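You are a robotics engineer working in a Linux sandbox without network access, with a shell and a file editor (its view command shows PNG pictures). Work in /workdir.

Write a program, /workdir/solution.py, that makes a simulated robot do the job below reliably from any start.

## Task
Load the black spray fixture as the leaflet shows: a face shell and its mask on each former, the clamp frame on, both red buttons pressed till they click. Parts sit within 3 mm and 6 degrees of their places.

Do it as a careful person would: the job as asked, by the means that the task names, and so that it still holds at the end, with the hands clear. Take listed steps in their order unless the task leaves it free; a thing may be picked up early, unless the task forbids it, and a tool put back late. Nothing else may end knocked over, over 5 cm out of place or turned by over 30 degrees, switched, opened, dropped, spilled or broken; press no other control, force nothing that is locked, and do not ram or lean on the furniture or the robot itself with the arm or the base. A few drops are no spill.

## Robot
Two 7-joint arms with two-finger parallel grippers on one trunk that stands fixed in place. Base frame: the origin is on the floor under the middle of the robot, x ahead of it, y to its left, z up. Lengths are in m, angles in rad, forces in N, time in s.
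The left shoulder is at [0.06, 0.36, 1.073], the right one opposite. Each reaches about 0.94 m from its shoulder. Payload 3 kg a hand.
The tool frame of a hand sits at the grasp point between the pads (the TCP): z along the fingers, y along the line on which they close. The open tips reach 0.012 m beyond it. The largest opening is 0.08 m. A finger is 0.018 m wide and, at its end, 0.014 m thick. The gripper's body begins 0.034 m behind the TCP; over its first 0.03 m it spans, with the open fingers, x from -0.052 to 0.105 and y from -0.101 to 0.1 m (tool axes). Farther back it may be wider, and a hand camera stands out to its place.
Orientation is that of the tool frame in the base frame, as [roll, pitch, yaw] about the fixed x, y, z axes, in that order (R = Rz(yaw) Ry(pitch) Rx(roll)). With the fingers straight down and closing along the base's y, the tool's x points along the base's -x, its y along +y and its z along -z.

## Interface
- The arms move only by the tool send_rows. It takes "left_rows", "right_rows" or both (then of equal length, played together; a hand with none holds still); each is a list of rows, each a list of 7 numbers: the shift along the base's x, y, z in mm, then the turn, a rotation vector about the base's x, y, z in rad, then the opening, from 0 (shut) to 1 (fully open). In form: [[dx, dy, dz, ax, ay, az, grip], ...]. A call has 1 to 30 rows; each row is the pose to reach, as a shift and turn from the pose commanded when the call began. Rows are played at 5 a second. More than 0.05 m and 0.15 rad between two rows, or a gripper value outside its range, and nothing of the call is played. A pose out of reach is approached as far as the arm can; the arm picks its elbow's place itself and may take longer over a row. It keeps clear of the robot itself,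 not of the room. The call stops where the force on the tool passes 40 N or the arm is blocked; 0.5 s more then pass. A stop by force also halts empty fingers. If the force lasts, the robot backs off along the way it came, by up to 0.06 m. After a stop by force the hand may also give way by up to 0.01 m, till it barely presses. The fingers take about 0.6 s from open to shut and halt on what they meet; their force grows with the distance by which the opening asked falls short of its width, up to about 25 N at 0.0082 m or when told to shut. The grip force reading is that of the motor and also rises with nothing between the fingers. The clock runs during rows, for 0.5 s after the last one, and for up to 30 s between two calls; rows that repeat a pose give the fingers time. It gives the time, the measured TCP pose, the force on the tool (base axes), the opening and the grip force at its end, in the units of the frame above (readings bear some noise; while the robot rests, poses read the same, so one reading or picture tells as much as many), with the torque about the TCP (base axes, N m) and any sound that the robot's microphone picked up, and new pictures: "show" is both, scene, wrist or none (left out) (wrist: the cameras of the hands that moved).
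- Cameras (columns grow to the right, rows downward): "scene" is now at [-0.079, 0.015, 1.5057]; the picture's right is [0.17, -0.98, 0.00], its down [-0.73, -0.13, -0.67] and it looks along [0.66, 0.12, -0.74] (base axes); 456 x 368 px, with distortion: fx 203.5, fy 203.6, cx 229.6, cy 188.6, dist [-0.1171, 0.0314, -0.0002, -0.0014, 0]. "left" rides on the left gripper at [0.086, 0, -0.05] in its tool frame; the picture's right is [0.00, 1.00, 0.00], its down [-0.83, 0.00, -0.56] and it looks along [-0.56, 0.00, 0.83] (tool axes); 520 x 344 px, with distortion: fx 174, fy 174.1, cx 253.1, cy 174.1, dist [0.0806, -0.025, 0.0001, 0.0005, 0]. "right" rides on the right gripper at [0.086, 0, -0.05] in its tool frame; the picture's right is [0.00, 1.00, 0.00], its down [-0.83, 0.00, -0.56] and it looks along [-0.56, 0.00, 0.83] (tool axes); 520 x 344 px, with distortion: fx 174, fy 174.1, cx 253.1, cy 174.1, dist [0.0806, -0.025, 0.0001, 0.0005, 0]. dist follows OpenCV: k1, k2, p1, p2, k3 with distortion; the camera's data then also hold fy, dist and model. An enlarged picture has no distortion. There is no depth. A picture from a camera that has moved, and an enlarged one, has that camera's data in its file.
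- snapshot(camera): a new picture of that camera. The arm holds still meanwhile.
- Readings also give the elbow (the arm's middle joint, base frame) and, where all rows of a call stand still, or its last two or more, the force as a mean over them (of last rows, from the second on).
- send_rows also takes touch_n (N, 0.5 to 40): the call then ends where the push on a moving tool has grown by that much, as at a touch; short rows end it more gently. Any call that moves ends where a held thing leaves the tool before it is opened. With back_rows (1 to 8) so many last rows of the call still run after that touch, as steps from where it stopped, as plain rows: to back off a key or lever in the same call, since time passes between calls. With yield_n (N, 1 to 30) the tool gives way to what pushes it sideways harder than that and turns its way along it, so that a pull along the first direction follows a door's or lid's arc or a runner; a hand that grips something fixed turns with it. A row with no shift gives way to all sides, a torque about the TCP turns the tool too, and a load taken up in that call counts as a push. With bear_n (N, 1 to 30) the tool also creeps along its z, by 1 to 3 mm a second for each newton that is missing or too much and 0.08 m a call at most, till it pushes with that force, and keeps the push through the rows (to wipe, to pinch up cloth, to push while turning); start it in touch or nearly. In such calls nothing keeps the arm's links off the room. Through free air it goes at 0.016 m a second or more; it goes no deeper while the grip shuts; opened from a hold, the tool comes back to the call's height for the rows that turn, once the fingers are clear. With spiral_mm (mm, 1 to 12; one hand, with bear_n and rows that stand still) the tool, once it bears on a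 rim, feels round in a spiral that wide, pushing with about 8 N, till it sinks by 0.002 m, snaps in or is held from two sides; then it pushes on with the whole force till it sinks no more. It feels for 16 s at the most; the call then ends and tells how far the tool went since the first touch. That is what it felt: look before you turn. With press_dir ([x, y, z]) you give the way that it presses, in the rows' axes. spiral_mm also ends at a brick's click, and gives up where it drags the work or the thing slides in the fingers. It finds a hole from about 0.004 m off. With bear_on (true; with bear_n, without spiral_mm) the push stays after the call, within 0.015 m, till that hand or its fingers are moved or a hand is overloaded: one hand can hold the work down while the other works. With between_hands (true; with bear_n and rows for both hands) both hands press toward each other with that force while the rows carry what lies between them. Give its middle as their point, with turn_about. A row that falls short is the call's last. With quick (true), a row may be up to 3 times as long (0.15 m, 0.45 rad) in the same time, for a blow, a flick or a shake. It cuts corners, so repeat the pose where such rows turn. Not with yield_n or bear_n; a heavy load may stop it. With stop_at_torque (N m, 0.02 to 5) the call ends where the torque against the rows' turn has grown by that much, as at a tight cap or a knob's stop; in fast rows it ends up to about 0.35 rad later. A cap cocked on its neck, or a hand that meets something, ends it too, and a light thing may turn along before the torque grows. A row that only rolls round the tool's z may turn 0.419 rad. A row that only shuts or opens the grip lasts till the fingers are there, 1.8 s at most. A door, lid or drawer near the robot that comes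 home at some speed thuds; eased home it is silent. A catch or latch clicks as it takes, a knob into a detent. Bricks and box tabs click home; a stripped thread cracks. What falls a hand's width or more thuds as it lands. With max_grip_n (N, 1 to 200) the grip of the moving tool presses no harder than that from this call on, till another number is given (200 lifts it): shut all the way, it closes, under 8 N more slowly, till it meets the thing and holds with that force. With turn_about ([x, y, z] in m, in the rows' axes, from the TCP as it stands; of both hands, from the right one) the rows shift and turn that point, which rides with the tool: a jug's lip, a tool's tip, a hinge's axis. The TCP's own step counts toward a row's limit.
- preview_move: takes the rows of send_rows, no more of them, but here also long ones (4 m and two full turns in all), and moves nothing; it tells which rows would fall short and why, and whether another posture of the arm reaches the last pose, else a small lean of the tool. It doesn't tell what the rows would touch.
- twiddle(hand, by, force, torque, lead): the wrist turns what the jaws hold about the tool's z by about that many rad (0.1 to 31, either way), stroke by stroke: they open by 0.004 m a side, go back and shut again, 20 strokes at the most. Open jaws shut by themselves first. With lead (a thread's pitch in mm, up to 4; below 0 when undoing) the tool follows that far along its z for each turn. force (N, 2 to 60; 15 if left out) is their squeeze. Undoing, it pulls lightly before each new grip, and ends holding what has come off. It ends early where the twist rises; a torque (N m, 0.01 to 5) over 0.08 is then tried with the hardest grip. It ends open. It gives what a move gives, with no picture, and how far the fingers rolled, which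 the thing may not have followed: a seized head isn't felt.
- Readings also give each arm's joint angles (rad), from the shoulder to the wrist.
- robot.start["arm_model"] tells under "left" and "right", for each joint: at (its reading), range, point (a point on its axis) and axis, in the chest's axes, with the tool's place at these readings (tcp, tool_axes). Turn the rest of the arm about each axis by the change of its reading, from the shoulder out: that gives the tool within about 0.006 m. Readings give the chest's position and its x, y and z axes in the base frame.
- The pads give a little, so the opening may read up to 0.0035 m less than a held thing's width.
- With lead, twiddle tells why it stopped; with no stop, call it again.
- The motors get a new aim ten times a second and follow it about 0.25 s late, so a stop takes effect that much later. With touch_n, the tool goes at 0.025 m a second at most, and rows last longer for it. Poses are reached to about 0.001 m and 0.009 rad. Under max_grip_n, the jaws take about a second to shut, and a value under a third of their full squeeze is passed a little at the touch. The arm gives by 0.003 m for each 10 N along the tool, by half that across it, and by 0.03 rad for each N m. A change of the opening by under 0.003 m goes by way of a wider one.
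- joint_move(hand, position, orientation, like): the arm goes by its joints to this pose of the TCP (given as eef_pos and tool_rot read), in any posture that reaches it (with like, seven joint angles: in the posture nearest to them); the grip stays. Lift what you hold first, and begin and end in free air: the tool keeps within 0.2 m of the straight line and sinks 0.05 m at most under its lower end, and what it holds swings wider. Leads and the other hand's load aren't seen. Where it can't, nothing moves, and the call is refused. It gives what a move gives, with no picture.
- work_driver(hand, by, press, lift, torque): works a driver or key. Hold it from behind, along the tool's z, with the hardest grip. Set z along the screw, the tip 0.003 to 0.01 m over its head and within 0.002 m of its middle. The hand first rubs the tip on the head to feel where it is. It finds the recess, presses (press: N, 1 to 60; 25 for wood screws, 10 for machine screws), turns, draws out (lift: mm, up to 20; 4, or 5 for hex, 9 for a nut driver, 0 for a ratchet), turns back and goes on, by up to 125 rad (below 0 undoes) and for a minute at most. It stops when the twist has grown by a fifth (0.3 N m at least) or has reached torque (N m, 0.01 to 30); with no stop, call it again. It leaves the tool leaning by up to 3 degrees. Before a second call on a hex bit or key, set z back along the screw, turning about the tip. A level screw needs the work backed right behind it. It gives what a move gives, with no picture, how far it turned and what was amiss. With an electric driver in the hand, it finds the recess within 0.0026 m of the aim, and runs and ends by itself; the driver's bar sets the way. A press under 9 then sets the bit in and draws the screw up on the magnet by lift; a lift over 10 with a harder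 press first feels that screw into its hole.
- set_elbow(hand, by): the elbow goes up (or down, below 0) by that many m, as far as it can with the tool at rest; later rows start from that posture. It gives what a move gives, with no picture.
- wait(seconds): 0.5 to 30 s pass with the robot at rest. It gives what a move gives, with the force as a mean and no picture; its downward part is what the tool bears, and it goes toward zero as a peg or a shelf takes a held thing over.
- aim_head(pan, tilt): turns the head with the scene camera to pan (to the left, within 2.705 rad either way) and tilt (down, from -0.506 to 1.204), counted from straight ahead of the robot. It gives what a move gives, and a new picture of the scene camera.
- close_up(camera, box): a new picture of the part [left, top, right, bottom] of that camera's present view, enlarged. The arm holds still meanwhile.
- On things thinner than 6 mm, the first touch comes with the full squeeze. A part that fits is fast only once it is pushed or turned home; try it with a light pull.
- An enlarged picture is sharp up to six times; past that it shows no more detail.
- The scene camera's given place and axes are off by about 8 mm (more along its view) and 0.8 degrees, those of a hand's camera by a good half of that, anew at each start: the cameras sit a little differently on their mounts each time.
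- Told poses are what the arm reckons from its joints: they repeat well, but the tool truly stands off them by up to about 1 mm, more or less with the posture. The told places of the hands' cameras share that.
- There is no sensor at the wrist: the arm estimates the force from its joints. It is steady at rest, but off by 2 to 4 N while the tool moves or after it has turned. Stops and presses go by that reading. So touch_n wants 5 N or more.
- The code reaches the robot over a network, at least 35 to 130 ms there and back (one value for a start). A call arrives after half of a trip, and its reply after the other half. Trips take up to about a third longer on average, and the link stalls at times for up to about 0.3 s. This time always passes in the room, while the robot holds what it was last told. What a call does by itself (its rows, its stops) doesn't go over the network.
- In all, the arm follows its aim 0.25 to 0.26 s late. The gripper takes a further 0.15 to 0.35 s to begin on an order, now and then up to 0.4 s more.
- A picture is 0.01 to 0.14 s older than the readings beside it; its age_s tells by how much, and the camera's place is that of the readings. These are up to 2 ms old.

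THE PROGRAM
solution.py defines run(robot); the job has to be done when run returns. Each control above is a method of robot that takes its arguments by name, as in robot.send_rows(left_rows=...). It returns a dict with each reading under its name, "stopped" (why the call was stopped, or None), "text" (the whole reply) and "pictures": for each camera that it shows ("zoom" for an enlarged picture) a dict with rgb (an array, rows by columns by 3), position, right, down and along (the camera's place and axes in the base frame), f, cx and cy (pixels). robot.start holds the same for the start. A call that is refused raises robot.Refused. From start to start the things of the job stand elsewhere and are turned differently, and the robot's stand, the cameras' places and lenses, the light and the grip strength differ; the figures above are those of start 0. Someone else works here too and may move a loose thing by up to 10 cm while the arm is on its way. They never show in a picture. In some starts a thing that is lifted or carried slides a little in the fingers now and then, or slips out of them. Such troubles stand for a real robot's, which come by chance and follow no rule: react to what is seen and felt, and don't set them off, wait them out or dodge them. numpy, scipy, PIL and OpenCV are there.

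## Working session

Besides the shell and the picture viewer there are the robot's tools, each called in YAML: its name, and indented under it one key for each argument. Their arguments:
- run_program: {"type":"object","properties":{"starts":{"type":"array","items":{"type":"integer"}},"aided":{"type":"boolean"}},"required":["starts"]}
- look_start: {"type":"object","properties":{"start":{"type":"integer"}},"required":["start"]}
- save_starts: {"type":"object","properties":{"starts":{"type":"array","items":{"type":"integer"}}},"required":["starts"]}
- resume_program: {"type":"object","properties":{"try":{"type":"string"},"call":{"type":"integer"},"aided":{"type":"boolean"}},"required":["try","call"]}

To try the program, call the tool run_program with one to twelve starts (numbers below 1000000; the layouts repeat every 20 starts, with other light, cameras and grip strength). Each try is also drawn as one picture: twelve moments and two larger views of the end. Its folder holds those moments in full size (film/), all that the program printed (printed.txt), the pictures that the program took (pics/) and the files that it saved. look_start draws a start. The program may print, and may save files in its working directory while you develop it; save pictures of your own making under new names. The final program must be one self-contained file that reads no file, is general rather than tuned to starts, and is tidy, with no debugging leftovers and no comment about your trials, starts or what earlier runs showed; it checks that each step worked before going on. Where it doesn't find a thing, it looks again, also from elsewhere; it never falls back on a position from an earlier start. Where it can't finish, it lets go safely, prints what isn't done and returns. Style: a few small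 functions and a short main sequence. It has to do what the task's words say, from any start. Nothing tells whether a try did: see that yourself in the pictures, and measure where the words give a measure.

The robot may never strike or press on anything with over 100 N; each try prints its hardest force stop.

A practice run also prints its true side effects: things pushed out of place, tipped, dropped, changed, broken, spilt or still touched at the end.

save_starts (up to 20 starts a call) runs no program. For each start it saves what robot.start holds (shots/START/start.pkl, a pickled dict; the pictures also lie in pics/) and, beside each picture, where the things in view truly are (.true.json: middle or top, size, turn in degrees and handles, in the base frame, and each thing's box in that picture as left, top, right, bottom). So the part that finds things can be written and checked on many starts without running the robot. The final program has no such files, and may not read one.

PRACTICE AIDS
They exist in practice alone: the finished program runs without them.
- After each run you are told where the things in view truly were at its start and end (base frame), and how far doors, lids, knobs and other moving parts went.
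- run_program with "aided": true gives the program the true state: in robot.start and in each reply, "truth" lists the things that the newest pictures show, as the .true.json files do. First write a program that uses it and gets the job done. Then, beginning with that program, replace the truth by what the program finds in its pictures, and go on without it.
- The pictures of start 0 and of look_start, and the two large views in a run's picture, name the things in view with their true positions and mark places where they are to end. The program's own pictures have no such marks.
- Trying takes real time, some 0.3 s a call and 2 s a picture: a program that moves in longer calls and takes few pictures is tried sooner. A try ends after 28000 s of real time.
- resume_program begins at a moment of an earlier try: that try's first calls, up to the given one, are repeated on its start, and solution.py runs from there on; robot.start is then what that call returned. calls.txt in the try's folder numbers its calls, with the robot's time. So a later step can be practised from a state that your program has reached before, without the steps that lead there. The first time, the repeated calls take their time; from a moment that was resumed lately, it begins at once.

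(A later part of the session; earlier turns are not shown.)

```bash
cd /workdir/dev; cat src/e_parts.py src/f_handle.py
```

```text
# ---------------------------------------------------------------- finding the parts

TILES = [(x, y) for x in (-0.14, 0.17) for y in (-0.29, 0.01, 0.31)]     # beside the fixture, covering the bench


def middle_of(kind, T):
    return pose(apply(T, kind.shape.middle))


def around(kind, T, margin):
    """The corners of a box that holds a part, with a margin."""
    return patch(T, *(kind.shape.half + margin))


def has_colour(view, kind, T):
    return norm(view.colour(kind.shape, T) - kind.colour) < 0.45


def likeness(views, kind, T, others=()):
    scores = [match(view, kind.shape, T, others) * has_colour(view, kind, T) for view in views]
    return min(np.mean(scores), min(scores) + 0.1)


def is_new(bench, kind, T):
    return all(norm(middle_of(kind, T) - middle_of(kind, p.pose)) > 0.7 * min(kind.shape.half)
               for p in bench.parts if p.kind.name == kind.name)


def scan(view, kind, middle, span, step, keep, tilt=(0, 0)):
    """Scored poses within a span of the middle that have the edges and the colour of a part with this tilt."""
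    turn = 2 * np.pi / (kind.symmetry if norm(tilt) in FLAT else 1)
    yaws = np.linspace(0, turn, max(1, int(turn * kind.shape.radius / step / 1.5)), endpoint=False)
    tumble = pose(kind.shape.middle, tilt=tilt) @ pose(-kind.shape.middle)
    return [hit for hit in search(view, kind.shape, middle, (span, span), step, yaws, keep, tumble)
            if has_colour(view, kind, hit[1])]


def flattened(bench, kind, T):
    """The nearest pose that lies flat, either way up, on what is under it."""
    over, floor = pose(tilt=(np.pi * (T[2, 2] < 0), 0)), bench.on_bench(0, 0)[2, 3] if kind in TRAYS else bench.floor(T)
    return pose((*middle_of(kind, T)[:2, 3], floor + kind.shape.middle[2]), yaw_of(T @ over)) @ over @ pose(-kind.shape.middle)


def resting(bench, kind, T):
    """A seen pose, put flat if it nearly is."""
    flat = flattened(bench, kind, T)
    return flat if kind.shape.moved(T, flat) < 6 * MM else T


def spot(views, kind, guess, span, others=()):
    """The pose of a part within a span of a guess, or None. It keeps the guess's height and tilt if they fit."""
    score = partial(likeness, views, kind, others=others)
    guesses = [guess] + [T for _, T in scan(views[-1], kind, guess, span, 2 * MM, 2)]
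    if kind in (EYE_MASK, MOUTH_MASK):
        guesses += [T @ pose(yaw=np.pi) for T in guesses[1:2]]
    level = max((locate(kind.shape, views, T, (5 * MM, 0.3 * MM, 0.007, 0.1), others=others)[0] for T in guesses), key=score)
    free, _ = locate(kind.shape, views, level, (5 * MM, 4 * MM, 0.1, 0.1), others=others)
    best = free if score(free) > score(level) + 0.1 else level
    return best if score(best) > 0.5 else None


def views_of(bench, arm, kind, points):
    """The hand's view of a part; the frame's ends are out of its sight, so the head looks too."""
    views = [arm.look(points)]
    if kind is FRAME:
        views.append(bench.overlook(points))
        views[1].blockers.append((hand_shape(round(arm.width / MM)), inv(views[1].pose) @ arm.at))
    return views


def hand_view(bench, points, aside=0.0):
    """A view of these points from high above, by the hand that is nearer to them."""
    arm = min(bench.arms, key=lambda a: norm(a.shoulder - points.mean(0)))
    x, y, _ = apply(inv(bench.fixture), points.mean(0))
    park(bench, *(a for a in bench.arms if a is not arm))
    travel(bench, arm, bench.on_bench(np.clip(x, -0.2, 0.08), np.clip(y, -0.3, 0.2) + aside, 0.2))
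    return arm.look(points)


def overview(bench, look):
    """Views that cover the bench, each with its middle."""
    park(bench, *bench.arms)
    return [(T, look(patch(T, 0.2, 0.21))) for T in (bench.on_bench(x, y) for x, y in TILES)]


def hints(tiles, kind, tilts):
    """Distinct rough poses of a part in these views, the likeliest first, each with the view."""
    step, kept = 3 * MM if kind.shape.radius < 0.1 else 4.5 * MM, []
    hits = [(*hit, view) for T, view in tiles for tilt in tilts
            for hit in scan(view, kind, raised(T, kind.lies_at), 0.16, step, 10, tilt)]
    for _, T, view in sorted(hits, key=lambda hit: -hit[0])[:150]:
        if all(kind.shape.moved(T, other) > 2.5 * step for other, _ in kept):
            kept.append((T, view))
    return kept


def confirm(bench, kind, T):
    """Note a loose part if the head sees it close to this pose."""
    if bench.lacks(kind) and is_new(bench, kind, T):
        T = spot([bench.overlook(around(kind, T, 25 * MM))], kind, resting(bench, kind, T), 10 * MM)
        if T is not None and is_new(bench, kind, T):
            bench.parts.append(Part(kind, T))


def survey(bench):
    """Find the parts as they were laid out, and keep these first views."""
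    bench.first = overview(bench, bench.overlook)
    for kind in KINDS:
        for T, _ in hints(bench.first, kind, [(0, 0)])[:10]:
            confirm(bench, kind, T)
    for _, view in bench.first:
        view.ignore(bench.things())


def slide(views, shape, T, eye):
    """Move a rough pose toward the eye that saw it, to where it best suits other views."""
    ray = unit(eye - T[:3, 3])
    return max((pose(ray * way) @ T for way in np.arange(-12, 80, 4) * MM),
               key=lambda T: sum(match(view, shape, T, blur=1.5 * MM) for view in views))


def variants(kind, T):
    """A pose turned round, turned over and tipped in the ways that leave much the same outline."""
    middle = pose(kind.shape.middle)
    tips = np.array([(0, 0), (1, 0), (-1, 0), (0, 1), (0, -1)]) * 12 * MM / kind.shape.half[::-1]
    return [T @ middle @ pose(yaw=yaw, tilt=(over, 0)) @ pose(tilt=tip) @ inv(middle)
            for yaw, over, tip in product(FLAT[:1 + (kind.symmetry == 1)], FLAT[:1 + (kind is not FRAME)], tips)]


def can_rest(bench, kind, T):
    """Whether a pose is neither inside something nor up in the air."""
    gap = min(shape.gap(apply(inv(where) @ T, kind.shape.points)) for shape, where in bench.things())
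    height = apply(T, kind.shape.corners)[:, 2].min() - bench.on_bench(0, 0)[2, 3]
    return min(gap, height) > -3 * MM and (gap < 3 * MM or height < 18 * MM)


def identify(bench, kind, views, guesses):
    """The pose, grown from rough guesses, in which a part best explains these views; None if there is none."""
    def merit(T):      # flat is likelier, and an upturned part has the outline of an upright one too
        return (likeness(views, kind, T, bench.things()) - 0.2 * (not can_rest(bench, kind, T))
                + 0.03 * (abs(T[2, 2]) > 0.998) + 0.06 * (T[2, 2] < -0.3))

    fits = []
    for least in (0.3, 0.45, 0.66):
        fitted = [locate(kind.shape, views, T, sigma, widths)[0] for T in guesses for sigma, widths in
                  (((4 * MM, 4 * MM, 0.1, 0.2), (3, 2, *WIDTHS)), ((8 * MM, 8 * MM, 1, 1), np.geomspace(5, 0.5, 14)))]
        fits += [(merit(T), T) for T in fitted if is_new(bench, kind, T)]
        score, best = max(fits, key=lambda f: f[0], default=(0, None))
        if score < least:
            return None
        guesses = variants(kind, best)
    return best


def hunt(bench, kind, tiles):
    """Find parts that were moved or fell, however they lie, by two closer views of each likely place."""
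    for _, view in tiles:
        view.ignore(bench.things())
    rest = hints(tiles, kind, kind.tumbles)
    for _ in range(5):
        if not rest or not bench.lacks(kind):
            return
        place = middle_of(kind, rest[0][0])
        here, rest = ([h for h in rest if (apart(middle_of(kind, h[0]), place) < 20 * MM) == near] for near in (True, False))
        views = [hand_view(bench, patch(place, *kind.shape.radius + (0.05, 0.03)), s * 0.11) for s in BOTH]
        T = identify(bench, kind, views, [slide(views, kind.shape, T, view.pose[:3, 3]) for T, view in here[:14]])
        if T is not None:
            bench.parts.append(Part(kind, T))


def review(bench):
    """See that the loose parts are where they were, and hunt for the others: from the head, then from the hands."""
    last = [p for p in bench.parts if not p.seated and not (bench.hold and p is bench.hold.part)]
    bench.parts = [p for p in bench.parts if p.seated]
    for part in last:
        confirm(bench, part.kind, part.pose)
    for kind in filter(bench.lacks, KINDS):
        tiles = overview(bench, bench.overlook)
        for (_, view), (_, first) in zip(tiles, bench.first):
            view.compare(first)
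        hunt(bench, kind, tiles)
        if bench.lacks(kind):
            hunt(bench, kind, overview(bench, partial(hand_view, bench)))


def free_spot(bench, kind):
    """The barest place before the fixture, within reach of both arms."""
    park(bench, *bench.arms)
    spots = [bench.on_bench(x, y, 3 * MM) for x in (-0.13, -0.16, -0.19) for y in np.linspace(-0.16, 0.04, 11)]
    view = bench.overlook(np.vstack([around(kind, T, 40 * MM) for T in spots]))
    edges = norm(edge_field(view, 2.0), axis=2)
    dx, dy = kind.shape.half + 30 * MM
    floor = np.reshape(np.meshgrid(np.linspace(-dx, dx, 40), np.linspace(-dy, dy, 40), 0), (3, -1)).T
    return min(spots, key=lambda T: sample(edges, view.pixels(apply(inv(view.pose) @ T, floor))[None]).mean())


# ---------------------------------------------------------------- handling

GAP = 7 * MM                 # how much wider than a part the open jaws stand
MEETING = (0.45, 0, 0.96)    # where the hands pass a part
PLAY = np.array([3 * MM, 1.5 * MM, 2 * MM, 0.006, 0.05, 0.02])     # of a part between the pads, in the hand's frame


@dataclass(eq=False)
class Hold:
    """A way to take a part from its origin to a goal; hand is the hand's pose in the part's frame."""
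    arm: Arm
    part: Part
    grasp: Grasp
    hand: np.ndarray
    origin: np.ndarray
    goal: np.ndarray
    shut: bool = False


def awkwardness(bench, arm, part, hand, opening):
    """The cost of a hand pose at a part, from the room round the hand and the arm's posture."""
    if not arm.reaches(hand):
        return np.inf
    bulk = hand_bulk(opening)
    room = min(apply(hand, bulk.corners)[:, 2].min() - bench.on_bench(0, 0)[2, 3],
               clearance(bulk, hand, bench.things(but=part)), clearance(bulk, hand, bench.furniture) / 4 - 1.5 * MM)
    if room < 0:
        return np.inf
    return (3 * max(0, 1 - room / (4 * MM)) + 2 * max(0, 0.25 - arm.roll_margin(hand))
            + 10 * max(0, arm.stretch(hand) - 0.62) + 0.15 * abs(yaw_of(hand)))


def choose(bench, parts, goals, use, last):
    """The best way to take one of these parts to one of these goals, or None; the last choice is favoured."""
    best, least = None, np.inf
    for grasp, part, arm in product(sorted(parts[0].kind.grasps, key=lambda g: g.flaw), parts, bench.arms):
        cost = grasp.flaw + 0.3 * (apart(part.pose, arm.at) > 0.3)
        cost -= 1.5 * (last is not None and (arm, part, grasp) == (last.arm, last.part, last.grasp))
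        if grasp.use <= use and cost < least:
            cost += awkwardness(bench, arm, part, part.pose @ grasp.pose, grasp.width + GAP)
            for goal in goals:
                if cost < least and (total := cost + awkwardness(bench, arm, part, goal @ grasp.pose, grasp.width + GAP)) < least:
                    best, least = Hold(arm, part, grasp, grasp.pose, part.pose, goal), total
    return best


def approach(bench, parts, goals, use):
    """Bring a hand just over one of the parts, looking at it on the way; None if no grasp for that use will do."""
    hold, low = None, False
    for _ in range(8):
        hold = choose(bench, parts, goals, use, hold)
        if hold is None:
            return None
        arm, part, hand = hold.arm, hold.part, hold.part.pose @ hold.hand
        bench.hold = hold
        over = apart(inv(hand) @ arm.at, np.eye(4)) < 15 * MM and norm((arm.at - hand)[:3, :3]) < 0.3
        if over and low:
            return hold
        park(bench, *(a for a in bench.arms if a is not arm))
        arm.opening, low = min(hold.grasp.width + GAP, FULL_OPENING), over
        if low:
            arm.go(backed(hand, 24 * MM), step=5 * MM, touch_n=12)
        else:
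            travel(bench, arm, backed(hand, 75 * MM))
        views = views_of(bench, arm, part.kind, around(part.kind, part.pose, 20 * MM))
        seen = spot(views, part.kind, resting(bench, part.kind, part.pose), 16 * MM, bench.things(but=part))
        if seen is None:
            raise Trouble(f"a {part.kind.name} is not where it was")
        if apart(seen, part.pose) < 7 * MM:     # an error of the overview, which its neighbours share
            for other in bench.parts:
                if other is not part and not other.seated and apart(other.pose, seen) < 0.16:
                    other.pose = pose((*(seen - part.pose)[:2, 3], 0)) @ other.pose
        part.pose = seen
    raise Trouble("the hand did not get over a part")


def grip(hold):
    """Lower the hand round the part and shut it."""
    arm, hand = hold.arm, hold.part.pose @ hold.hand
    arm.go(backed(hand, 20 * MM), step=8 * MM)
    if not arm.move(hand, step=2.5 * MM, touch_n=6):
        if (inv(hand) @ arm.at)[2, 3] > 8 * MM:
            raise Trouble(f"a finger met something beside the {hold.part.kind.name}")
        arm.go(backed(arm.at, MM))
    arm.jaws(0)
    if abs(arm.width - hold.grasp.width) > 5 * MM:
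        raise Trouble(f"the grip missed the {hold.part.kind.name}")
    hold.hand, hold.shut = backed(hold.hand, (inv(hand) @ arm.at)[2, 3]), True


def carry(bench, hold, goal):
    """Take the held part to a pose, no higher on the way than the things under it demand."""
    arm, cell, origin = hold.arm, 4 * MM, bench.fixture[:2, 3] - 1.0
    heights = np.full((500, 500), bench.on_bench(0, 0, 19 * MM)[2, 3])     # over mat and paint masks too

    def cells(points):
        return tuple(((points[:, :2] - origin) / cell).astype(int).T)

    for shape, T in bench.things(but=hold.part):
        np.maximum.at(heights, cells(apply(T, shape.points)), apply(T, shape.points)[:, 2])
    heights = maximum_filter(heights, 7)
    outline = hold.part.kind.shape.points
    load = np.vstack([apply(inv(hold.hand), np.vstack([outline, outline * (0.5, 0.5, 1)])), hand_bulk(arm.width).points])
    hands = [arm.at, *arm.path(arm.at, route(bench, arm, goal @ hold.hand), 15 * MM)]
    lows = [T[2, 3] + (heights[cells(apply(T, load))] - apply(T, load)[:, 2]).max() + 5 * MM for T in hands]
    arm.go(*(raised(T, z - T[2, 3]) for T, z in zip(hands, maximum_filter(lows, 3))), goal @ hold.hand, step=16 * MM)


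def measure(bench, hold):
    """See how the held part lies to the fixture and correct the grasp to suit; gives the largest change."""
    arm, part, kind = hold.arm, hold.part, hold.part.kind
    guess = arm.at @ inv(hold.hand)
    views = views_of(bench, arm, kind, np.vstack([around(kind, guess, 8 * MM), patch(hold.goal, 0.05, 0.045)]))
    for view in views:
        others = bench.seated() + [(kind.shape, guess)]
        seen, found = locate(FIXTURE, [view], bench.fixture, (1.5 * MM, MM, 0.003, 0.004), others=others)
        if found < 0.4:
            raise Trouble("the fixture is not in view")
        view.pose = bench.fixture @ inv(seen) @ view.pose

    def held(x):
        return arm.at @ nudge(x) @ inv(hold.hand)

    small, large = (fit(kind.shape, views, lambda x: [inv(v.pose) @ held(x) for v in views], play, widths)[0]
                    for play, widths in ((PLAY, WIDTHS), (PLAY * (2, 1, 2, 3, 3, 5), (6, 5, 4, 3, *WIDTHS))))
    slid = match(views[0], kind.shape, held(large)) > match(views[0], kind.shape, held(small)) + 0.08
    hold.hand = hold.hand @ inv(nudge(large if slid else small))
    part.pose = arm.at @ inv(hold.hand)
    if match(views[0], kind.shape, part.pose) < 0.5:
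        raise Trouble(f"the {kind.name} is not in the hand as it was gripped")
    return kind.shape.moved(guess, part.pose)


def lower(hold):
    """Push the lined-up part down to its seat; tells whether it got there."""
    arm, stroke = hold.arm, hold.part.kind.stroke
    home = hold.goal @ hold.hand
    if arm.move(raised(home, stroke - 5 * MM), step=1.2 * MM, touch_n=8):
        arm.move(raised(home, -1.5 * MM), step=2.5 * MM, touch_n=12)
    return (arm.at - home)[2, 3] < 2 * MM


def release(hold):
    hold.part.pose, hold.shut = hold.arm.at @ inv(hold.hand), False
    hold.arm.jaws(hold.grasp.width + GAP)
    hold.arm.go(backed(hold.arm.at, 35 * MM), step=8 * MM)


def seat(bench, hold):
    """Carry the held part over its place, line it up and put it on."""
    arm, kind = hold.arm, hold.part.kind
    hover = raised(hold.goal, kind.stroke + 7 * MM)
    carry(bench, hold, hover)
    for _ in range(6):
        if measure(bench, hold) < 2.5 * MM:
            arm.settle(raised(hover, -4.5 * MM) @ hold.hand, kind.shape.radius)
            if lower(hold):
                return release(hold)
        arm.go(raised(arm.at, (hover @ hold.hand - arm.at)[2, 3]), hover @ hold.hand, step=4 * MM)
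    raise Trouble(f"the {kind.name} did not go on")


def set_down(bench, hold):
    """Put the held part down at its goal on the bench."""
    carry(bench, hold, raised(hold.goal, 16 * MM))
    hold.arm.move(raised(hold.goal, -6 * MM) @ hold.hand, step=2 * MM, touch_n=6)
    release(hold)


def hand_over(bench, hold, place):
    """Pass a part that is held from below to the other hand; gives that hand's hold, bound for the place."""
    giver, part = hold.arm, hold.part
    taker, side = next(a for a in bench.arms if a is not giver), np.sign(giver.shoulder[1])
    give = pose(MEETING, tilt=(-side * SQUARE, 0))
    part.pose = give @ inv(hold.hand)

    def cost(grasp):
        hand = part.pose @ grasp.pose
        room = clearance(hand_bulk(grasp.width + GAP), hand, [(hand_shape(round(giver.width / MM)), give)])
        return grasp.flaw + 10 * grasp.use + 100 * (room < 2 * MM) + 5 * hand[2, 0]

    grasp = min(part.kind.grasps, key=cost)
    take = part.pose @ grasp.pose
    taken = Hold(taker, part, grasp, grasp.pose, *[place @ pose(yaw=-yaw_of(grasp.pose))] * 2)
    taker.opening = min(grasp.width + GAP, FULL_OPENING)
    for arm, hand in ((giver, give), (taker, take)):
        aside = backed(hand, 0.14)
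        travel(bench, arm, pose(aside[:3, 3], yaw_of(aside)))
        arm.go(aside, backed(hand, 0.04 * (arm is taker)))
    guess = giver.at @ inv(hold.hand)
    views = [arm.look(around(part.kind, guess, 15 * MM)) for arm in (giver, taker)]
    part.pose, _ = locate(part.kind.shape, views, guess, (4 * MM, 3 * MM, 0.1, 0.15), (5, 4, 3, 3, *WIDTHS))
    grip(taken)
    bench.hold = taken
    giver.jaws(hold.grasp.width + GAP)
    giver.go(backed(give, 0.04), backed(give, 0.14), step=0.02)
    park(bench, giver)
    taker.go(pose(taker.at[:3, 3]))
    return taken


def press(bench, button):
    """Push a button down with the shut fingertips till it has clicked."""
    arm = min(bench.arms, key=lambda a: apart(a.at, button.pose))
    top = pose(apply(button.pose, (0, 0, 34 * MM)), yaw_of(arm.at))
    arm.jaws(0)
    travel(bench, arm, raised(top, 10 * MM))
    for force in (18, 32):
        arm.settle(raised(top, 4 * MM), 0)
        arm.move(raised(top, -6 * MM - force * 0.4 * MM), step=1.2 * MM, touch_n=force)
        arm.go(raised(top, 20 * MM), step=0.01)
        if sum(a.clicks for a in bench.arms) > sum(p.seated and p.kind is BUTTON for p in bench.parts):
            return
    raise Trouble("a button did not click")
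```

```bash
cd /workdir/dev; cat src/g_job.py; cat t_dbg.py quiet.py t_drop.py; cat build.sh lg.sh
```

```text
# ---------------------------------------------------------------- the job

def relay_goals(kind, place):
    """Poses at a place from which a part drops flat, with the grasps to use; upright ones first."""
    yield [place], SEATING
    for tilt in (0, 0.4, np.pi, np.pi - 0.4, 0.8, np.pi - 0.8, np.pi - 1.2, SQUARE):
        ways = [0] if tilt in FLAT else np.arange(8) * np.pi / 4
        goals = [place @ pose(yaw=yaw) @ pose(tilt=(tilt * np.cos(way), tilt * np.sin(way))) for way in ways for yaw in range(-2, 4)]
        yield [raised(T, place[2, 3] - apply(T, kind.shape.corners)[:, 2].min()) for T in goals], FLIPPING


def relay(bench, parts):
    """Put one of the parts down in the open, if possible upright, so that it can be taken to its place."""
    kind = parts[0].kind
    place = free_spot(bench, kind)
    for goals, use in relay_goals(kind, place):
        if hold := approach(bench, parts, goals, use):
            grip(hold)
            set_down(bench, hand_over(bench, hold, place) if hold.grasp.use == FLIPPING else hold)
            hold.part.pose = flattened(bench, kind, hold.part.pose)
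            return [hold.part]
    bench.parts.remove(parts[0])
    raise Trouble(f"no hand can take the {kind.name}")


def fetch(bench, kind, y):
    """Bring a hand over a part that it can seat at this y. One that lies on the fixture goes first."""
    parts = [p for p in bench.loose(kind) if clearance(kind.shape, p.pose, [(FIXTURE, bench.fixture)]) < 20 * MM]
    parts = parts or bench.loose(kind)
    if not parts:
        raise Trouble(f"no {kind.name} was found")
    for _ in range(4):
        if hold := approach(bench, parts, bench.places(kind, y), SEATING):
            return hold
        parts = relay(bench, parts)
    raise Trouble(f"no hand can take the {kind.name} to its place")


def put_on(bench, kind, y):
    """Put a part of this kind on its place, and see that it sits."""
    hold = fetch(bench, kind, y)
    grip(hold)
    seat(bench, hold)
    views = views_of(bench, hold.arm, kind, around(kind, hold.goal, 10 * MM))
    seen = spot(views, kind, hold.goal, 4 * MM, bench.things(but=hold.part))
    if seen is None or not bench.sits(Part(kind, seen), y):
        raise Trouble(f"the {kind.name} does not sit right")
    hold.part.pose = hold.goal
    return hold.part


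def load(bench, kind, y):
    """Do one step of the leaflet; tells whether a part had to be brought for it."""
    there = next((p for p in bench.loose(kind) if bench.sits(p, y)), None)
    part = there or put_on(bench, kind, y)
    if kind is BUTTON:
        press(bench, part)
    part.seated = True
    return there is None


def inspect(bench):
    """See from the head that the parts on the fixture are still there, but for shells under their masks."""
    park(bench, *bench.arms)
    view = bench.overlook(patch(bench.fixture, 0.07, 0.19))
    seated = [p for p in bench.parts if p.seated]
    for part in seated:
        covered = part.kind is SHELL and sum(apart(p.pose, part.pose) < 10 * MM for p in seated) > 1
        if not covered and match(view, part.kind.shape, part.pose, bench.things(but=part), blur=MM) < 0.35:
            bench.parts.remove(part)
            raise Trouble(f"a {part.kind.name} is no longer in its place")


def let_go(bench):
    """Take the empty hands away, and put back what is held."""
    hold = bench.hold
    if hold:
        hold.shut &= hold.arm.width > 3 * MM
    busy = hold.arm if hold and hold.shut else None
    for arm in bench.arms:
        if arm is not busy and not is_parked(arm):
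            arm.jaws(max(arm.opening, arm.width + GAP))
            arm.move(backed(arm.at, 35 * MM), step=0.01)
            park(bench, arm)
    if busy:
        hold.goal = hold.origin
        set_down(bench, hold)
        park(bench, busy)


def work(bench):
    """Load the parts layer by layer; after a mishap, let go and look for them anew."""
    mishaps = []      # how many steps were left at each
    while mishaps.count(len(bench.to_do())) < 8:
        try:
            if mishaps or any(map(bench.lacks, KINDS)):
                let_go(bench)
                review(bench)
            for _, layer in groupby(bench.to_do(), key=lambda step: step[0].seat):
                if sum(load(bench, kind, y) for kind, y in layer):
                    inspect(bench)
            return
        except (Trouble, bench.robot.Refused) as trouble:
            print("Trouble:", trouble)
            mishaps.append(len(bench.to_do()))
            if bench.hold:
                bench.hold.grasp.flaw += 1


def run(robot):
    bench = Bench(robot)
    try:
        park(bench, *bench.arms)
        find_fixture(bench)
        calibrate(bench)
        find_furniture(bench)
        survey(bench)
        work(bench)
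        let_go(bench)
    except (Trouble, robot.Refused) as trouble:
        print("Giving up:", trouble)
    left = [kind.name for kind, _ in bench.to_do()]
    print("Not done: " + ", ".join(left) if left else "The fixture is loaded.")


# ---- development hooks
import time, pickle, os
np.set_printoptions(precision=2,suppress=True,linewidth=170)
T0=time.time(); os.makedirs('ov',exist_ok=True); NOV=[0]
SHAPES={id(k.shape):k.name for k in KINDS}; SHAPES.update({id(FIXTURE):'fixture',id(TRAYS[0].shape):'tray0',id(TRAYS[1].shape):'tray1',id(BOOTH):'booth',id(LEAFLET):'leaflet'})
def say(*a): print('%4.0f'%(time.time()-T0),*a,flush=True)
def six(D): return '[%s|%s]'%(' '.join('%.1f'%v for v in D[:3,3]/MM),' '.join('%.1f'%v for v in np.degrees(Rotation.from_matrix(D[:3,:3]).as_rotvec())))
def where(T): return '(%.4f %.4f %.4f y%.0f t%.1f)'%(*T[:3,3],np.degrees(yaw_of(T)),np.degrees(norm(tilt_of(T))))
def keep(tag,v,items,others=()):
    NOV[0]+=1
    d=dict(v.__dict__); d['rgb']=v.rgb.astype(np.uint8); d['heed']=np.uint8(v.heed); d['blockers']=[(next((o for o in range(0,82) if hand_shape(o) is s),None),T) for s,T in v.blockers]
    pickle.dump((tag,d,[(SHAPES[id(s)],T) for s,T in items],[(SHAPES[id(s)],T) for s,T in others]),open('ov/%03d_%s.pkl'%(NOV[0],tag),'wb'))
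    return NOV[0]
_spot=spot
def spot(views,kind,guess,span,others=()):
    T=_spot(views,kind,guess,span,others)
    n=[keep('spot',view,[(kind.shape,guess if T is None else T)],others) for view in views]
    say(n,'spot',kind.name,'NONE '+where(guess) if T is None else where(T)+' d'+six(inv(guess)@T)+' m%.2f'%min(match(v,kind.shape,T,others) for v in views))
    return T
_views_of=views_of; LASTV=[None]
def views_of(*a):
    LASTV[0]=_views_of(*a); return LASTV[0]
_measure=measure
def measure(bench,hold):
    g=hold.hand
    try: return _measure(bench,hold)
    finally:
        P=hold.arm.at@inv(hold.hand); sh=hold.part.kind.shape
        n=[keep('meas',v,[(sh,P),(FIXTURE,bench.fixture)],bench.seated()) for v in LASTV[0]]
        say(n,'  meas shift',six(inv(hold.hand)@g),'part-goal',six(inv(hold.goal)@P),'m',' '.join('%.2f/%.2f'%(match(v,sh,P),match(v,FIXTURE,bench.fixture,bench.seated()+[(sh,P)])) for v in LASTV[0]))
_move=Arm.move
def move(self,*g,**o):
    ok=_move(self,*g,**o); r=self.reply
    snd=[l for l in r['text'].split('\n') if any(w in l.lower() for w in ('thud','sound','heard','crack'))]
    if not ok or snd or VERBOSE[0]: say('   move',self.side,'ok' if ok else 'STOP %s'%str(r['stopped']).replace('the force on the tool changed by as much as was asked; the commanded pose now lies on the row\'s line, as far along as the tool got','touch'),'miss',six(inv(g[-1])@self.at),'F',self.force,'w%.1f'%(self.width/MM),snd or '')
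    return ok
Arm.move=move; VERBOSE=[0]
_lower=lower
def lower(hold):
    say('  before lower',six(inv(hold.goal)@hold.arm.at@inv(hold.hand)))
    r=_lower(hold); say('  lower',r,six(inv(hold.goal)@hold.arm.at@inv(hold.hand)),'F',hold.arm.force); return r
_grip=grip
def grip(hold):
    say('grip',hold.part.kind.name,hold.arm.side,'grasp',six(hold.hand),'at',where(hold.part.pose))
    r=_grip(hold); say('  width %.1f'%(hold.arm.width/MM),'clock',hold.arm.reply['clock']); return r
_press=press
def press(*a):
    VERBOSE[0]=1
    try: return _press(*a)
    finally: VERBOSE[0]=0
_load=load; NL=[0]
def load(b,kind,y):
    NL[0]+=1; save_state(b,NL[0]); say('LOAD',NL[0],kind.name,y,'clock',max(a.reply['clock'] for a in b.arms)); return _load(b,kind,y)
_let_go=let_go
def let_go(b):
    save_state(b,'t%d'%NL[0]); say('LETGO clock',max(a.reply['clock'] for a in b.arms),[where(a.at) for a in b.arms]); return _let_go(b)
SH={v:k for k,v in SHAPES.items()}
def save_state(b,name):
    d=dict(F=b.fixture,furn=[T for s,T in b.furniture],corr=[a.correction for a in b.arms],hc=b.head_correction,head={k:v for k,v in b.head.__dict__.items()},parts=[(KINDS.index(p.kind),p.pose,p.seated) for p in b.parts],
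           mount=[a.mount for a in b.arms],wide=[a.wide.__dict__ for a in b.arms],sh=[(a.shoulder,a.roll_range) for a in b.arms],clock=max(a.reply['clock'] for a in b.arms))
    pickle.dump(d,open('state_%s.pkl'%name,'wb'))
def load_state(robot,path):
    d=pickle.load(open(path,'rb')); b=Bench.__new__(Bench); b.robot=robot; b.arms=[]; b.hold=None
    def mk(x): v=View.__new__(View); v.__dict__.update(x); v.heed=1; return v
    r=robot.wait(seconds=0.5)
    for i,side in enumerate(('left','right')):
        a=Arm.__new__(Arm); a.robot,a.side=robot,side; a.shoulder,a.roll_range=d['sh'][i]; a.clicks=0; a.read(r); a.opening=a.width; a.wide=mk(d['wide'][i]); a.mount=d['mount'][i]; a.correction=d['corr'][i]; b.arms.append(a)
    b.head=mk(d['head']); b.head_correction=d['hc']; b.fixture=d['F']; b.furniture=list(zip((BOOTH,LEAFLET),d['furn'])); b.parts=[Part(KINDS[k],T,s) for k,T,s in d['parts']]
    first=os.path.dirname(path)+'/first.pkl'
    b.first=[]
    for T,w in (pickle.load(open(first,'rb')) if os.path.exists(first) else []):
        v=mk(w); v.rgb=np.float32(v.rgb); v.heed=np.float32(w['heed']); b.first.append((T,v))
    return b
_survey=survey
def survey(b):
    _survey(b); pickle.dump([(T,dict(v.__dict__,rgb=np.uint8(v.rgb),heed=np.uint8(v.heed))) for T,v in b.first],open('first.pkl','wb'))
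_hand_view=hand_view; HV=[]
def hand_view(*a):
    v=_hand_view(*a); HV.append(v); return v
_identify=identify
def identify(b,kind,views,guesses):
    t=time.time(); T=_identify(b,kind,views,guesses); R=guesses[0] if T is None else T
    ns=[keep('hunt',v,[(kind.shape,R)],b.things()) for v in views]; pickle.dump(guesses,open('ov/guess%03d.pk'%ns[0],'wb'))
    say(ns,'  place','NONE' if T is None else '',where(R),' '.join('%.2f'%match(v,kind.shape,R,b.things()) for v in views),'middle',apply(R,kind.shape.middle)/MM,'%.0f s'%(time.time()-t)); return T
_hunt=hunt
def hunt(b,kind,tiles):
    say('HUNT',kind.name,'hand' if tiles[0][1].blockers else 'head'); return _hunt(b,kind,tiles)
_hints=hints; NH=[0]
def hints(tiles,kind,tilts):
    r=_hints(tiles,kind,tilts)
    if len(tilts)>1: say('  tiles',[keep('tile',v,[(kind.shape,T) for T,w in r[:20] if w is v]) for _,v in tiles])
    return r
_relay=relay
def relay(b,parts): say('RELAY'); return _relay(b,parts)
_hand_over=hand_over
def hand_over(b,hold,place):
    global locate
    L=locate
    def locate(shape,views,guess,*a,**k):
        T,f=L(shape,views,guess,*a,**k); say([keep('ho',v,[(shape,T)]) for v in views],'  handover fit',six(inv(guess)@T),'%.2f'%f,[round(float(match(v,shape,T)),2) for v in views]); return T,f
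    try: return _hand_over(b,hold,place)
    finally: locate=L
_inspect=inspect
def inspect(b):
    global match
    M=match; out=[]; V=[]
    def match(v,shape,*a,**k): r=M(v,shape,*a,**k); out.append('%s %.2f'%(SHAPES[id(shape)][:5],r)); V[:]=[v]; return r
    try: return _inspect(b)
    finally: match=M; say('INSPECT',[keep('insp',v,b.seated()) for v in V],*out)
_choose=choose
def choose(*a):
    t=time.time(); r=_choose(*a)
    if time.time()-t>3: say('  choose took %.0f s'%(time.time()-t))
    return r


import builtins
_log=open('log.txt','w')
def say(*a): builtins.print('%4.0f'%(time.time()-T0),*a,flush=True,file=_log)
def print(*a): say(*a); builtins.print(*[str(x)[:130] for x in a])

RNG=np.random.default_rng(int(time.time()*1000)%100000); DROPS=[0]
PDROP={'face shell':0.35,'brass eye mask':0.2,'steel mouth mask':0.2,'clamp frame':0.4,'red button':0.3}
_carry=carry
def carry(b,hold,goal):
    arm=hold.arm
    if DROPS[0]>=3 or hold.origin is hold.goal or FIXTURE.gap(apply(inv(b.fixture),[hold.goal[:3,3]]))>0.03 or RNG.random()>PDROP[hold.part.kind.name]: return _carry(b,hold,goal)
    DROPS[0]+=1
    def go(*goals,**o):
        del arm.go
        ps=arm.path(arm.at,goals,o['step']); k=RNG.integers(3,len(ps)); h=RNG.uniform(0,0.04)*(hold.part.kind is SHELL); ps=[raised(T,h*min(1,i/4)) for i,T in enumerate(ps)]
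        if k>3: arm.move(*ps[:k-3],step=0.02)
        rows=[[*((T-arm.at)[:3,3]/MM),*Rotation.from_matrix(T[:3,:3]@arm.at[:3,:3].T).as_rotvec(),0 if i<1 else 1] for i,T in enumerate(ps[k-3:k+3])]
        arm.read(b.robot.send_rows(**{arm.side+'_rows':np.array(rows).tolist()})); say('DROP',hold.part.kind.name,k,len(ps),where(arm.at))
        arm.opening=0.08; arm.move(raised(arm.at,0.02)); arm.jaws(0)
        raise Trouble('injected drop')
    arm.go=go
    return _carry(b,hold,goal)
#!/bin/bash
# build.sh [tail]: core (+ a development tail) -> solution.py
cd /workdir/dev; cat src/[a-z]_*.py > core.py
if [ -n "$1" ]; then cat core.py "$1" > ../solution.py; else cp core.py ../solution.py; fi
python3 -m py_compile ../solution.py
#!/bin/bash
# lg.sh RUNPREFIX: mishaps of these tries
for d in /workdir/runs/$1*; do echo "== $(basename $d)"; grep -h "DROP\|Trouble\|  place \|hunted\|RELAY\|handover\|HUNT.*hand\|lower False\|took\|Giving\|Not done\|loaded\|thud" $d/log.txt | sed 's/(the readings are.*measured one//; s/; the commanded pose is now the measured one//; s/stopped in row//' | cut -c1-170 | uniq -f1 | head -${2:-40}; done
```

```bash
cd /workdir/dev; ls ../runs | tail -30; grep -n "RELAY" -A28 ../runs/027_start55*/log.txt | cut -c1-220 | head -70
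```

```text
016_start5
016_start6
016_start7
016_start8
017_start12
018_start12
019_start3
020_start3
021_start4
022_start4
023_start13
024_start13
025_start12
025_start2
025_start4
025_start9
026_start24
026_start29
026_start34
026_start35
026_start36
026_start37
027_start40
027_start44
027_start49
027_start54
027_start55
027_start56
027_start57
027_start58
46: 382 RELAY
47- 407 [39] spot face shell (0.5942 -0.0947 0.7601 y-15 t30.2) d[-0.6 -1.0 0.0|-0.1 0.1 0.6] m0.93
48- 413 [40] spot face shell (0.5942 -0.0948 0.7602 y-14 t30.2) d[0.1 -0.1 0.0|-0.1 0.0 0.8] m0.88
49- 414 grip face shell right grasp [-1.0 -2.9 15.4|17.7 -17.7 88.7] at (0.5942 -0.0948 0.7602 y-14 t30.2)
50- 419   width 49.6 clock 220.5
51- 437    move right STOP stopped in row 10 (right hand): touch miss [1.7 0.2 6.2|-0.3 -0.2 -0.1] F [-0.5 -0.2  2.8] w49.6 
52- 446 [41] spot face shell (0.3994 0.0199 0.7534 y-114 t0.1) d[0.5 0.8 0.3|-0.1 0.1 0.9] m0.95
53- 451 [42] spot face shell (0.3994 0.0200 0.7535 y-114 t0.2) d[-0.2 -0.1 0.4|-0.1 0.2 0.2] m0.83
54- 451 grip face shell right grasp [6.4 -2.0 16.0|-0.0 -0.0 -158.8] at (0.3994 0.0200 0.7535 y-114 t0.2)
55- 457   width 42.5 clock 244.8
56- 469 [43]   meas shift [-0.1 -0.1 -0.3|-0.0 0.0 0.0] part-goal [0.4 0.7 17.8|0.2 -0.3 0.0] m 0.68/0.79
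57- 472   before lower [0.4 -0.7 11.5|0.2 0.3 0.0]
58- 477   lower True [0.1 -0.1 0.3|0.3 -0.5 0.2] F [2.6 0.7 1.6]
59- 481 [44] spot face shell (0.5890 0.1328 0.7625 y-0 t0.2) d[-0.5 -1.2 0.3|-0.1 0.2 -0.0] m0.94
60- 481 LOAD 4 face shell -34 clock 257.8
61- 488 [45] spot face shell (0.5162 -0.1569 0.7544 y19 t0.1) d[0.6 -0.4 0.3|-0.1 0.1 0.1] m0.86
62- 493 [46] spot face shell (0.5163 -0.1568 0.7544 y20 t0.2) d[0.2 0.1 0.2|-0.0 0.2 0.5] m0.82
63- 493 grip face shell right grasp [6.4 -2.0 16.0|-0.0 -0.0 -158.8] at (0.5163 -0.1568 0.7544 y20 t0.2)
64- 500   width 42.5 clock 270.6
65- 505 DROP face shell 5 25 (0.5463 -0.0876 0.7942 y-145 t0.5)
66- 507 Trouble: injected drop
67- 507 LETGO clock 275.9 ['(0.3296 0.4799 1.1229 y0 t0.4)', '(0.5466 -0.0871 0.8148 y-146 t0.3)']
68- 521 [47] spot tray (0.6657 0.3913 0.7502 y0 t0.3) d[0.0 0.1 0.0|0.3 -0.2 0.0] m0.86
69- 522 [48] spot tray (0.5603 -0.1847 0.7502 y7 t0.1) d[0.1 1.1 0.0|-0.0 -0.1 0.1] m0.86
70- 524 [49] spot face shell (0.5972 -0.1467 0.7542 y-3 t0.0) d[-0.3 1.1 0.0|0.0 0.0 0.2] m0.81
71- 525 [50] spot brass eye mask (0.6073 0.3492 0.7542 y3 t0.1) d[0.0 -0.0 -0.0|-0.1 -0.0 -0.0] m0.83
72- 527 [51] spot brass eye mask (0.7255 0.4334 0.7542 y-2 t0.1) d[0.0 -0.0 -0.0|-0.1 -0.0 0.0] m0.77
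73- 529 [52] spot steel mouth mask (0.7258 0.3498 0.7542 y2 t0.1) d[0.0 -0.0 -0.0|-0.0 -0.0 -0.0] m0.79
74- 531 [53] spot steel mouth mask (0.6073 0.4335 0.7542 y-3 t0.0) d[0.0 -0.0 -0.0|-0.0 -0.0 -0.0] m0.74
--
103: 864 RELAY
104- 880   choose took 4 s
105- 884   choose took 4 s
106- 895 [85] spot face shell (0.5720 0.0395 0.7831 y171 t156.3) d[0.6 0.6 0.0|0.0 -0.1 0.1] m0.92
107- 901 [86] spot face shell (0.5719 0.0395 0.7832 y170 t156.5) d[0.0 -0.1 -0.1|0.1 -0.2 -0.2] m0.90
108- 901 grip face shell left grasp [6.4 -2.0 -6.0|-33.1 176.9 0.0] at (0.5719 0.0395 0.7832 y170 t156.5)
109- 906   width 42.5 clock 443.2
110- 948    move right STOP None miss [-1.2 -1.7 84.5|8.9 -20.7 -0.5] F [ 3.   1.  -2.4] w56.6 
111- 948 Trouble: the right arm was stopped (None)
112- 948 LETGO clock 464.1 ['(0.4504 0.0004 0.9600 y0 t89.8)', '(0.4550 -0.1463 0.9572 y-112 t67.4)']
113- 954    move right STOP None miss [-1.9 -2.0 -11.2|0.9 -0.6 -0.6] F [ 0.9  3.8 -2.5] w63.6 
114- 958    move right STOP stopped in row 7 (right hand): the arm was blocked; the commanded pose is now the measured one miss [29.5 90.6 -44.7|24.4 71.0 -128.8] F [-0.7  4.  -1.3] w63.6 
115- 958 Trouble: the right arm was stopped (stopped in row 7 (right hand): the arm was blocked; the commanded pose is now the measured one)
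116- 958 LETGO clock 469.3 ['(0.4504 0.0004 0.9600 y0 t89.8)', '(0.4495 -0.1794 0.9753 y-145 t58.1)']
117- 961    move right STOP stopped in row 2 (right hand): the arm was blocked (forearm on something outside); the commanded pose is now the measured one miss [0.3 -2.1 -34.6|-0.1 -0.0 0.1] F [ 0.2  3.5 -1.5] w70.7 
118- 963    move right STOP stopped in row 3 (right hand): the arm was blocked (forearm on something outside); the commanded pose is now the measured one miss [27.4 91.8 -42.5|24.8 70.9 -128.7] F [-0.5  3.6 -2.2] w70.7 
119- 963 Trouble: the right arm was stopped (stopped in row 3 (right hand): the arm was blocked (forearm on something outside); the commanded pose is now the measured one)
120- 963 LETGO clock 472.2 ['(0.4504 0.0004 0.9600 y0 t89.8)', '(0.4474 -0.1782 0.9775 y-144 t58.1)']
121- 966    move right STOP stopped in row 2 (right hand): the arm was blocked; the commanded pose is now the measured one miss [0.2 -1.9 -33.9|-0.1 -0.1 0.1] F [ 1.3  3.7 -2.1] w77.7 
122- 968    move right STOP stopped in row 3 (right hand): the arm was blocked (forearm on something outside); the commanded pose is now the measured one miss [25.3 92.0 -40.0|24.4 70.8 -128.3] F [ 1.1  2.7 -1.8] w77.7 
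123- 968 Trouble: the right arm was stopped (stopped in row 3 (right hand): the arm was blocked (forearm on something outside); the commanded pose is now the measured one)
124- 968 LETGO clock 475.1 ['(0.4504 0.0004 0.9600 y0 t89.8)', '(0.4453 -0.1780 0.9800 y-144 t58.1)']
125- 971    move right STOP stopped in row 2 (right hand): the arm was blocked (forearm on something outside); the commanded pose is now the measured one miss [0.9 -2.1 -32.8|-0.0 -0.4 0.2] F [ 0.4  1.8 -3.3] w77.7 
126- 973    move right STOP stopped in row 3 (right hand): the arm was blocked (forearm on something outside); the commanded pose is now the measured one miss [22.4 91.8 -37.2|23.9 70.8 -128.1] F [ 0.1  2.5 -3.3] w77.7 
127- 973 Trouble: the right arm was stopped (stopped in row 3 (right hand): the arm was blocked (forearm on something outside); the commanded pose is now the measured one)
128- 973 LETGO clock 477.9 ['(0.4504 0.0004 0.9600 y0 t89.8)', '(0.4424 -0.1782 0.9828 y-144 t58.0)']
129- 975    move right STOP stopped in row 2 (right hand): the arm was blocked (forearm on something outside); the commanded pose is now the measured one miss [0.1 -2.9 -33.8|-0.0 -0.3 0.4] F [-0.2  3.  -1.3] w77.7 
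130- 977    move right STOP stopped in row 2 (right hand): the arm was blocked (forearm on something outside); the commanded pose is now the measured one miss [20.6 92.4 -33.3|23.9 70.7 -127.9] F [-0.4  3.2 -1.7] w77.7 
131- 977 Trouble: the right arm was stopped (stopped in row 2 (right hand): the arm was blocked (forearm on something outside); the commanded pose is now the measured one)
```

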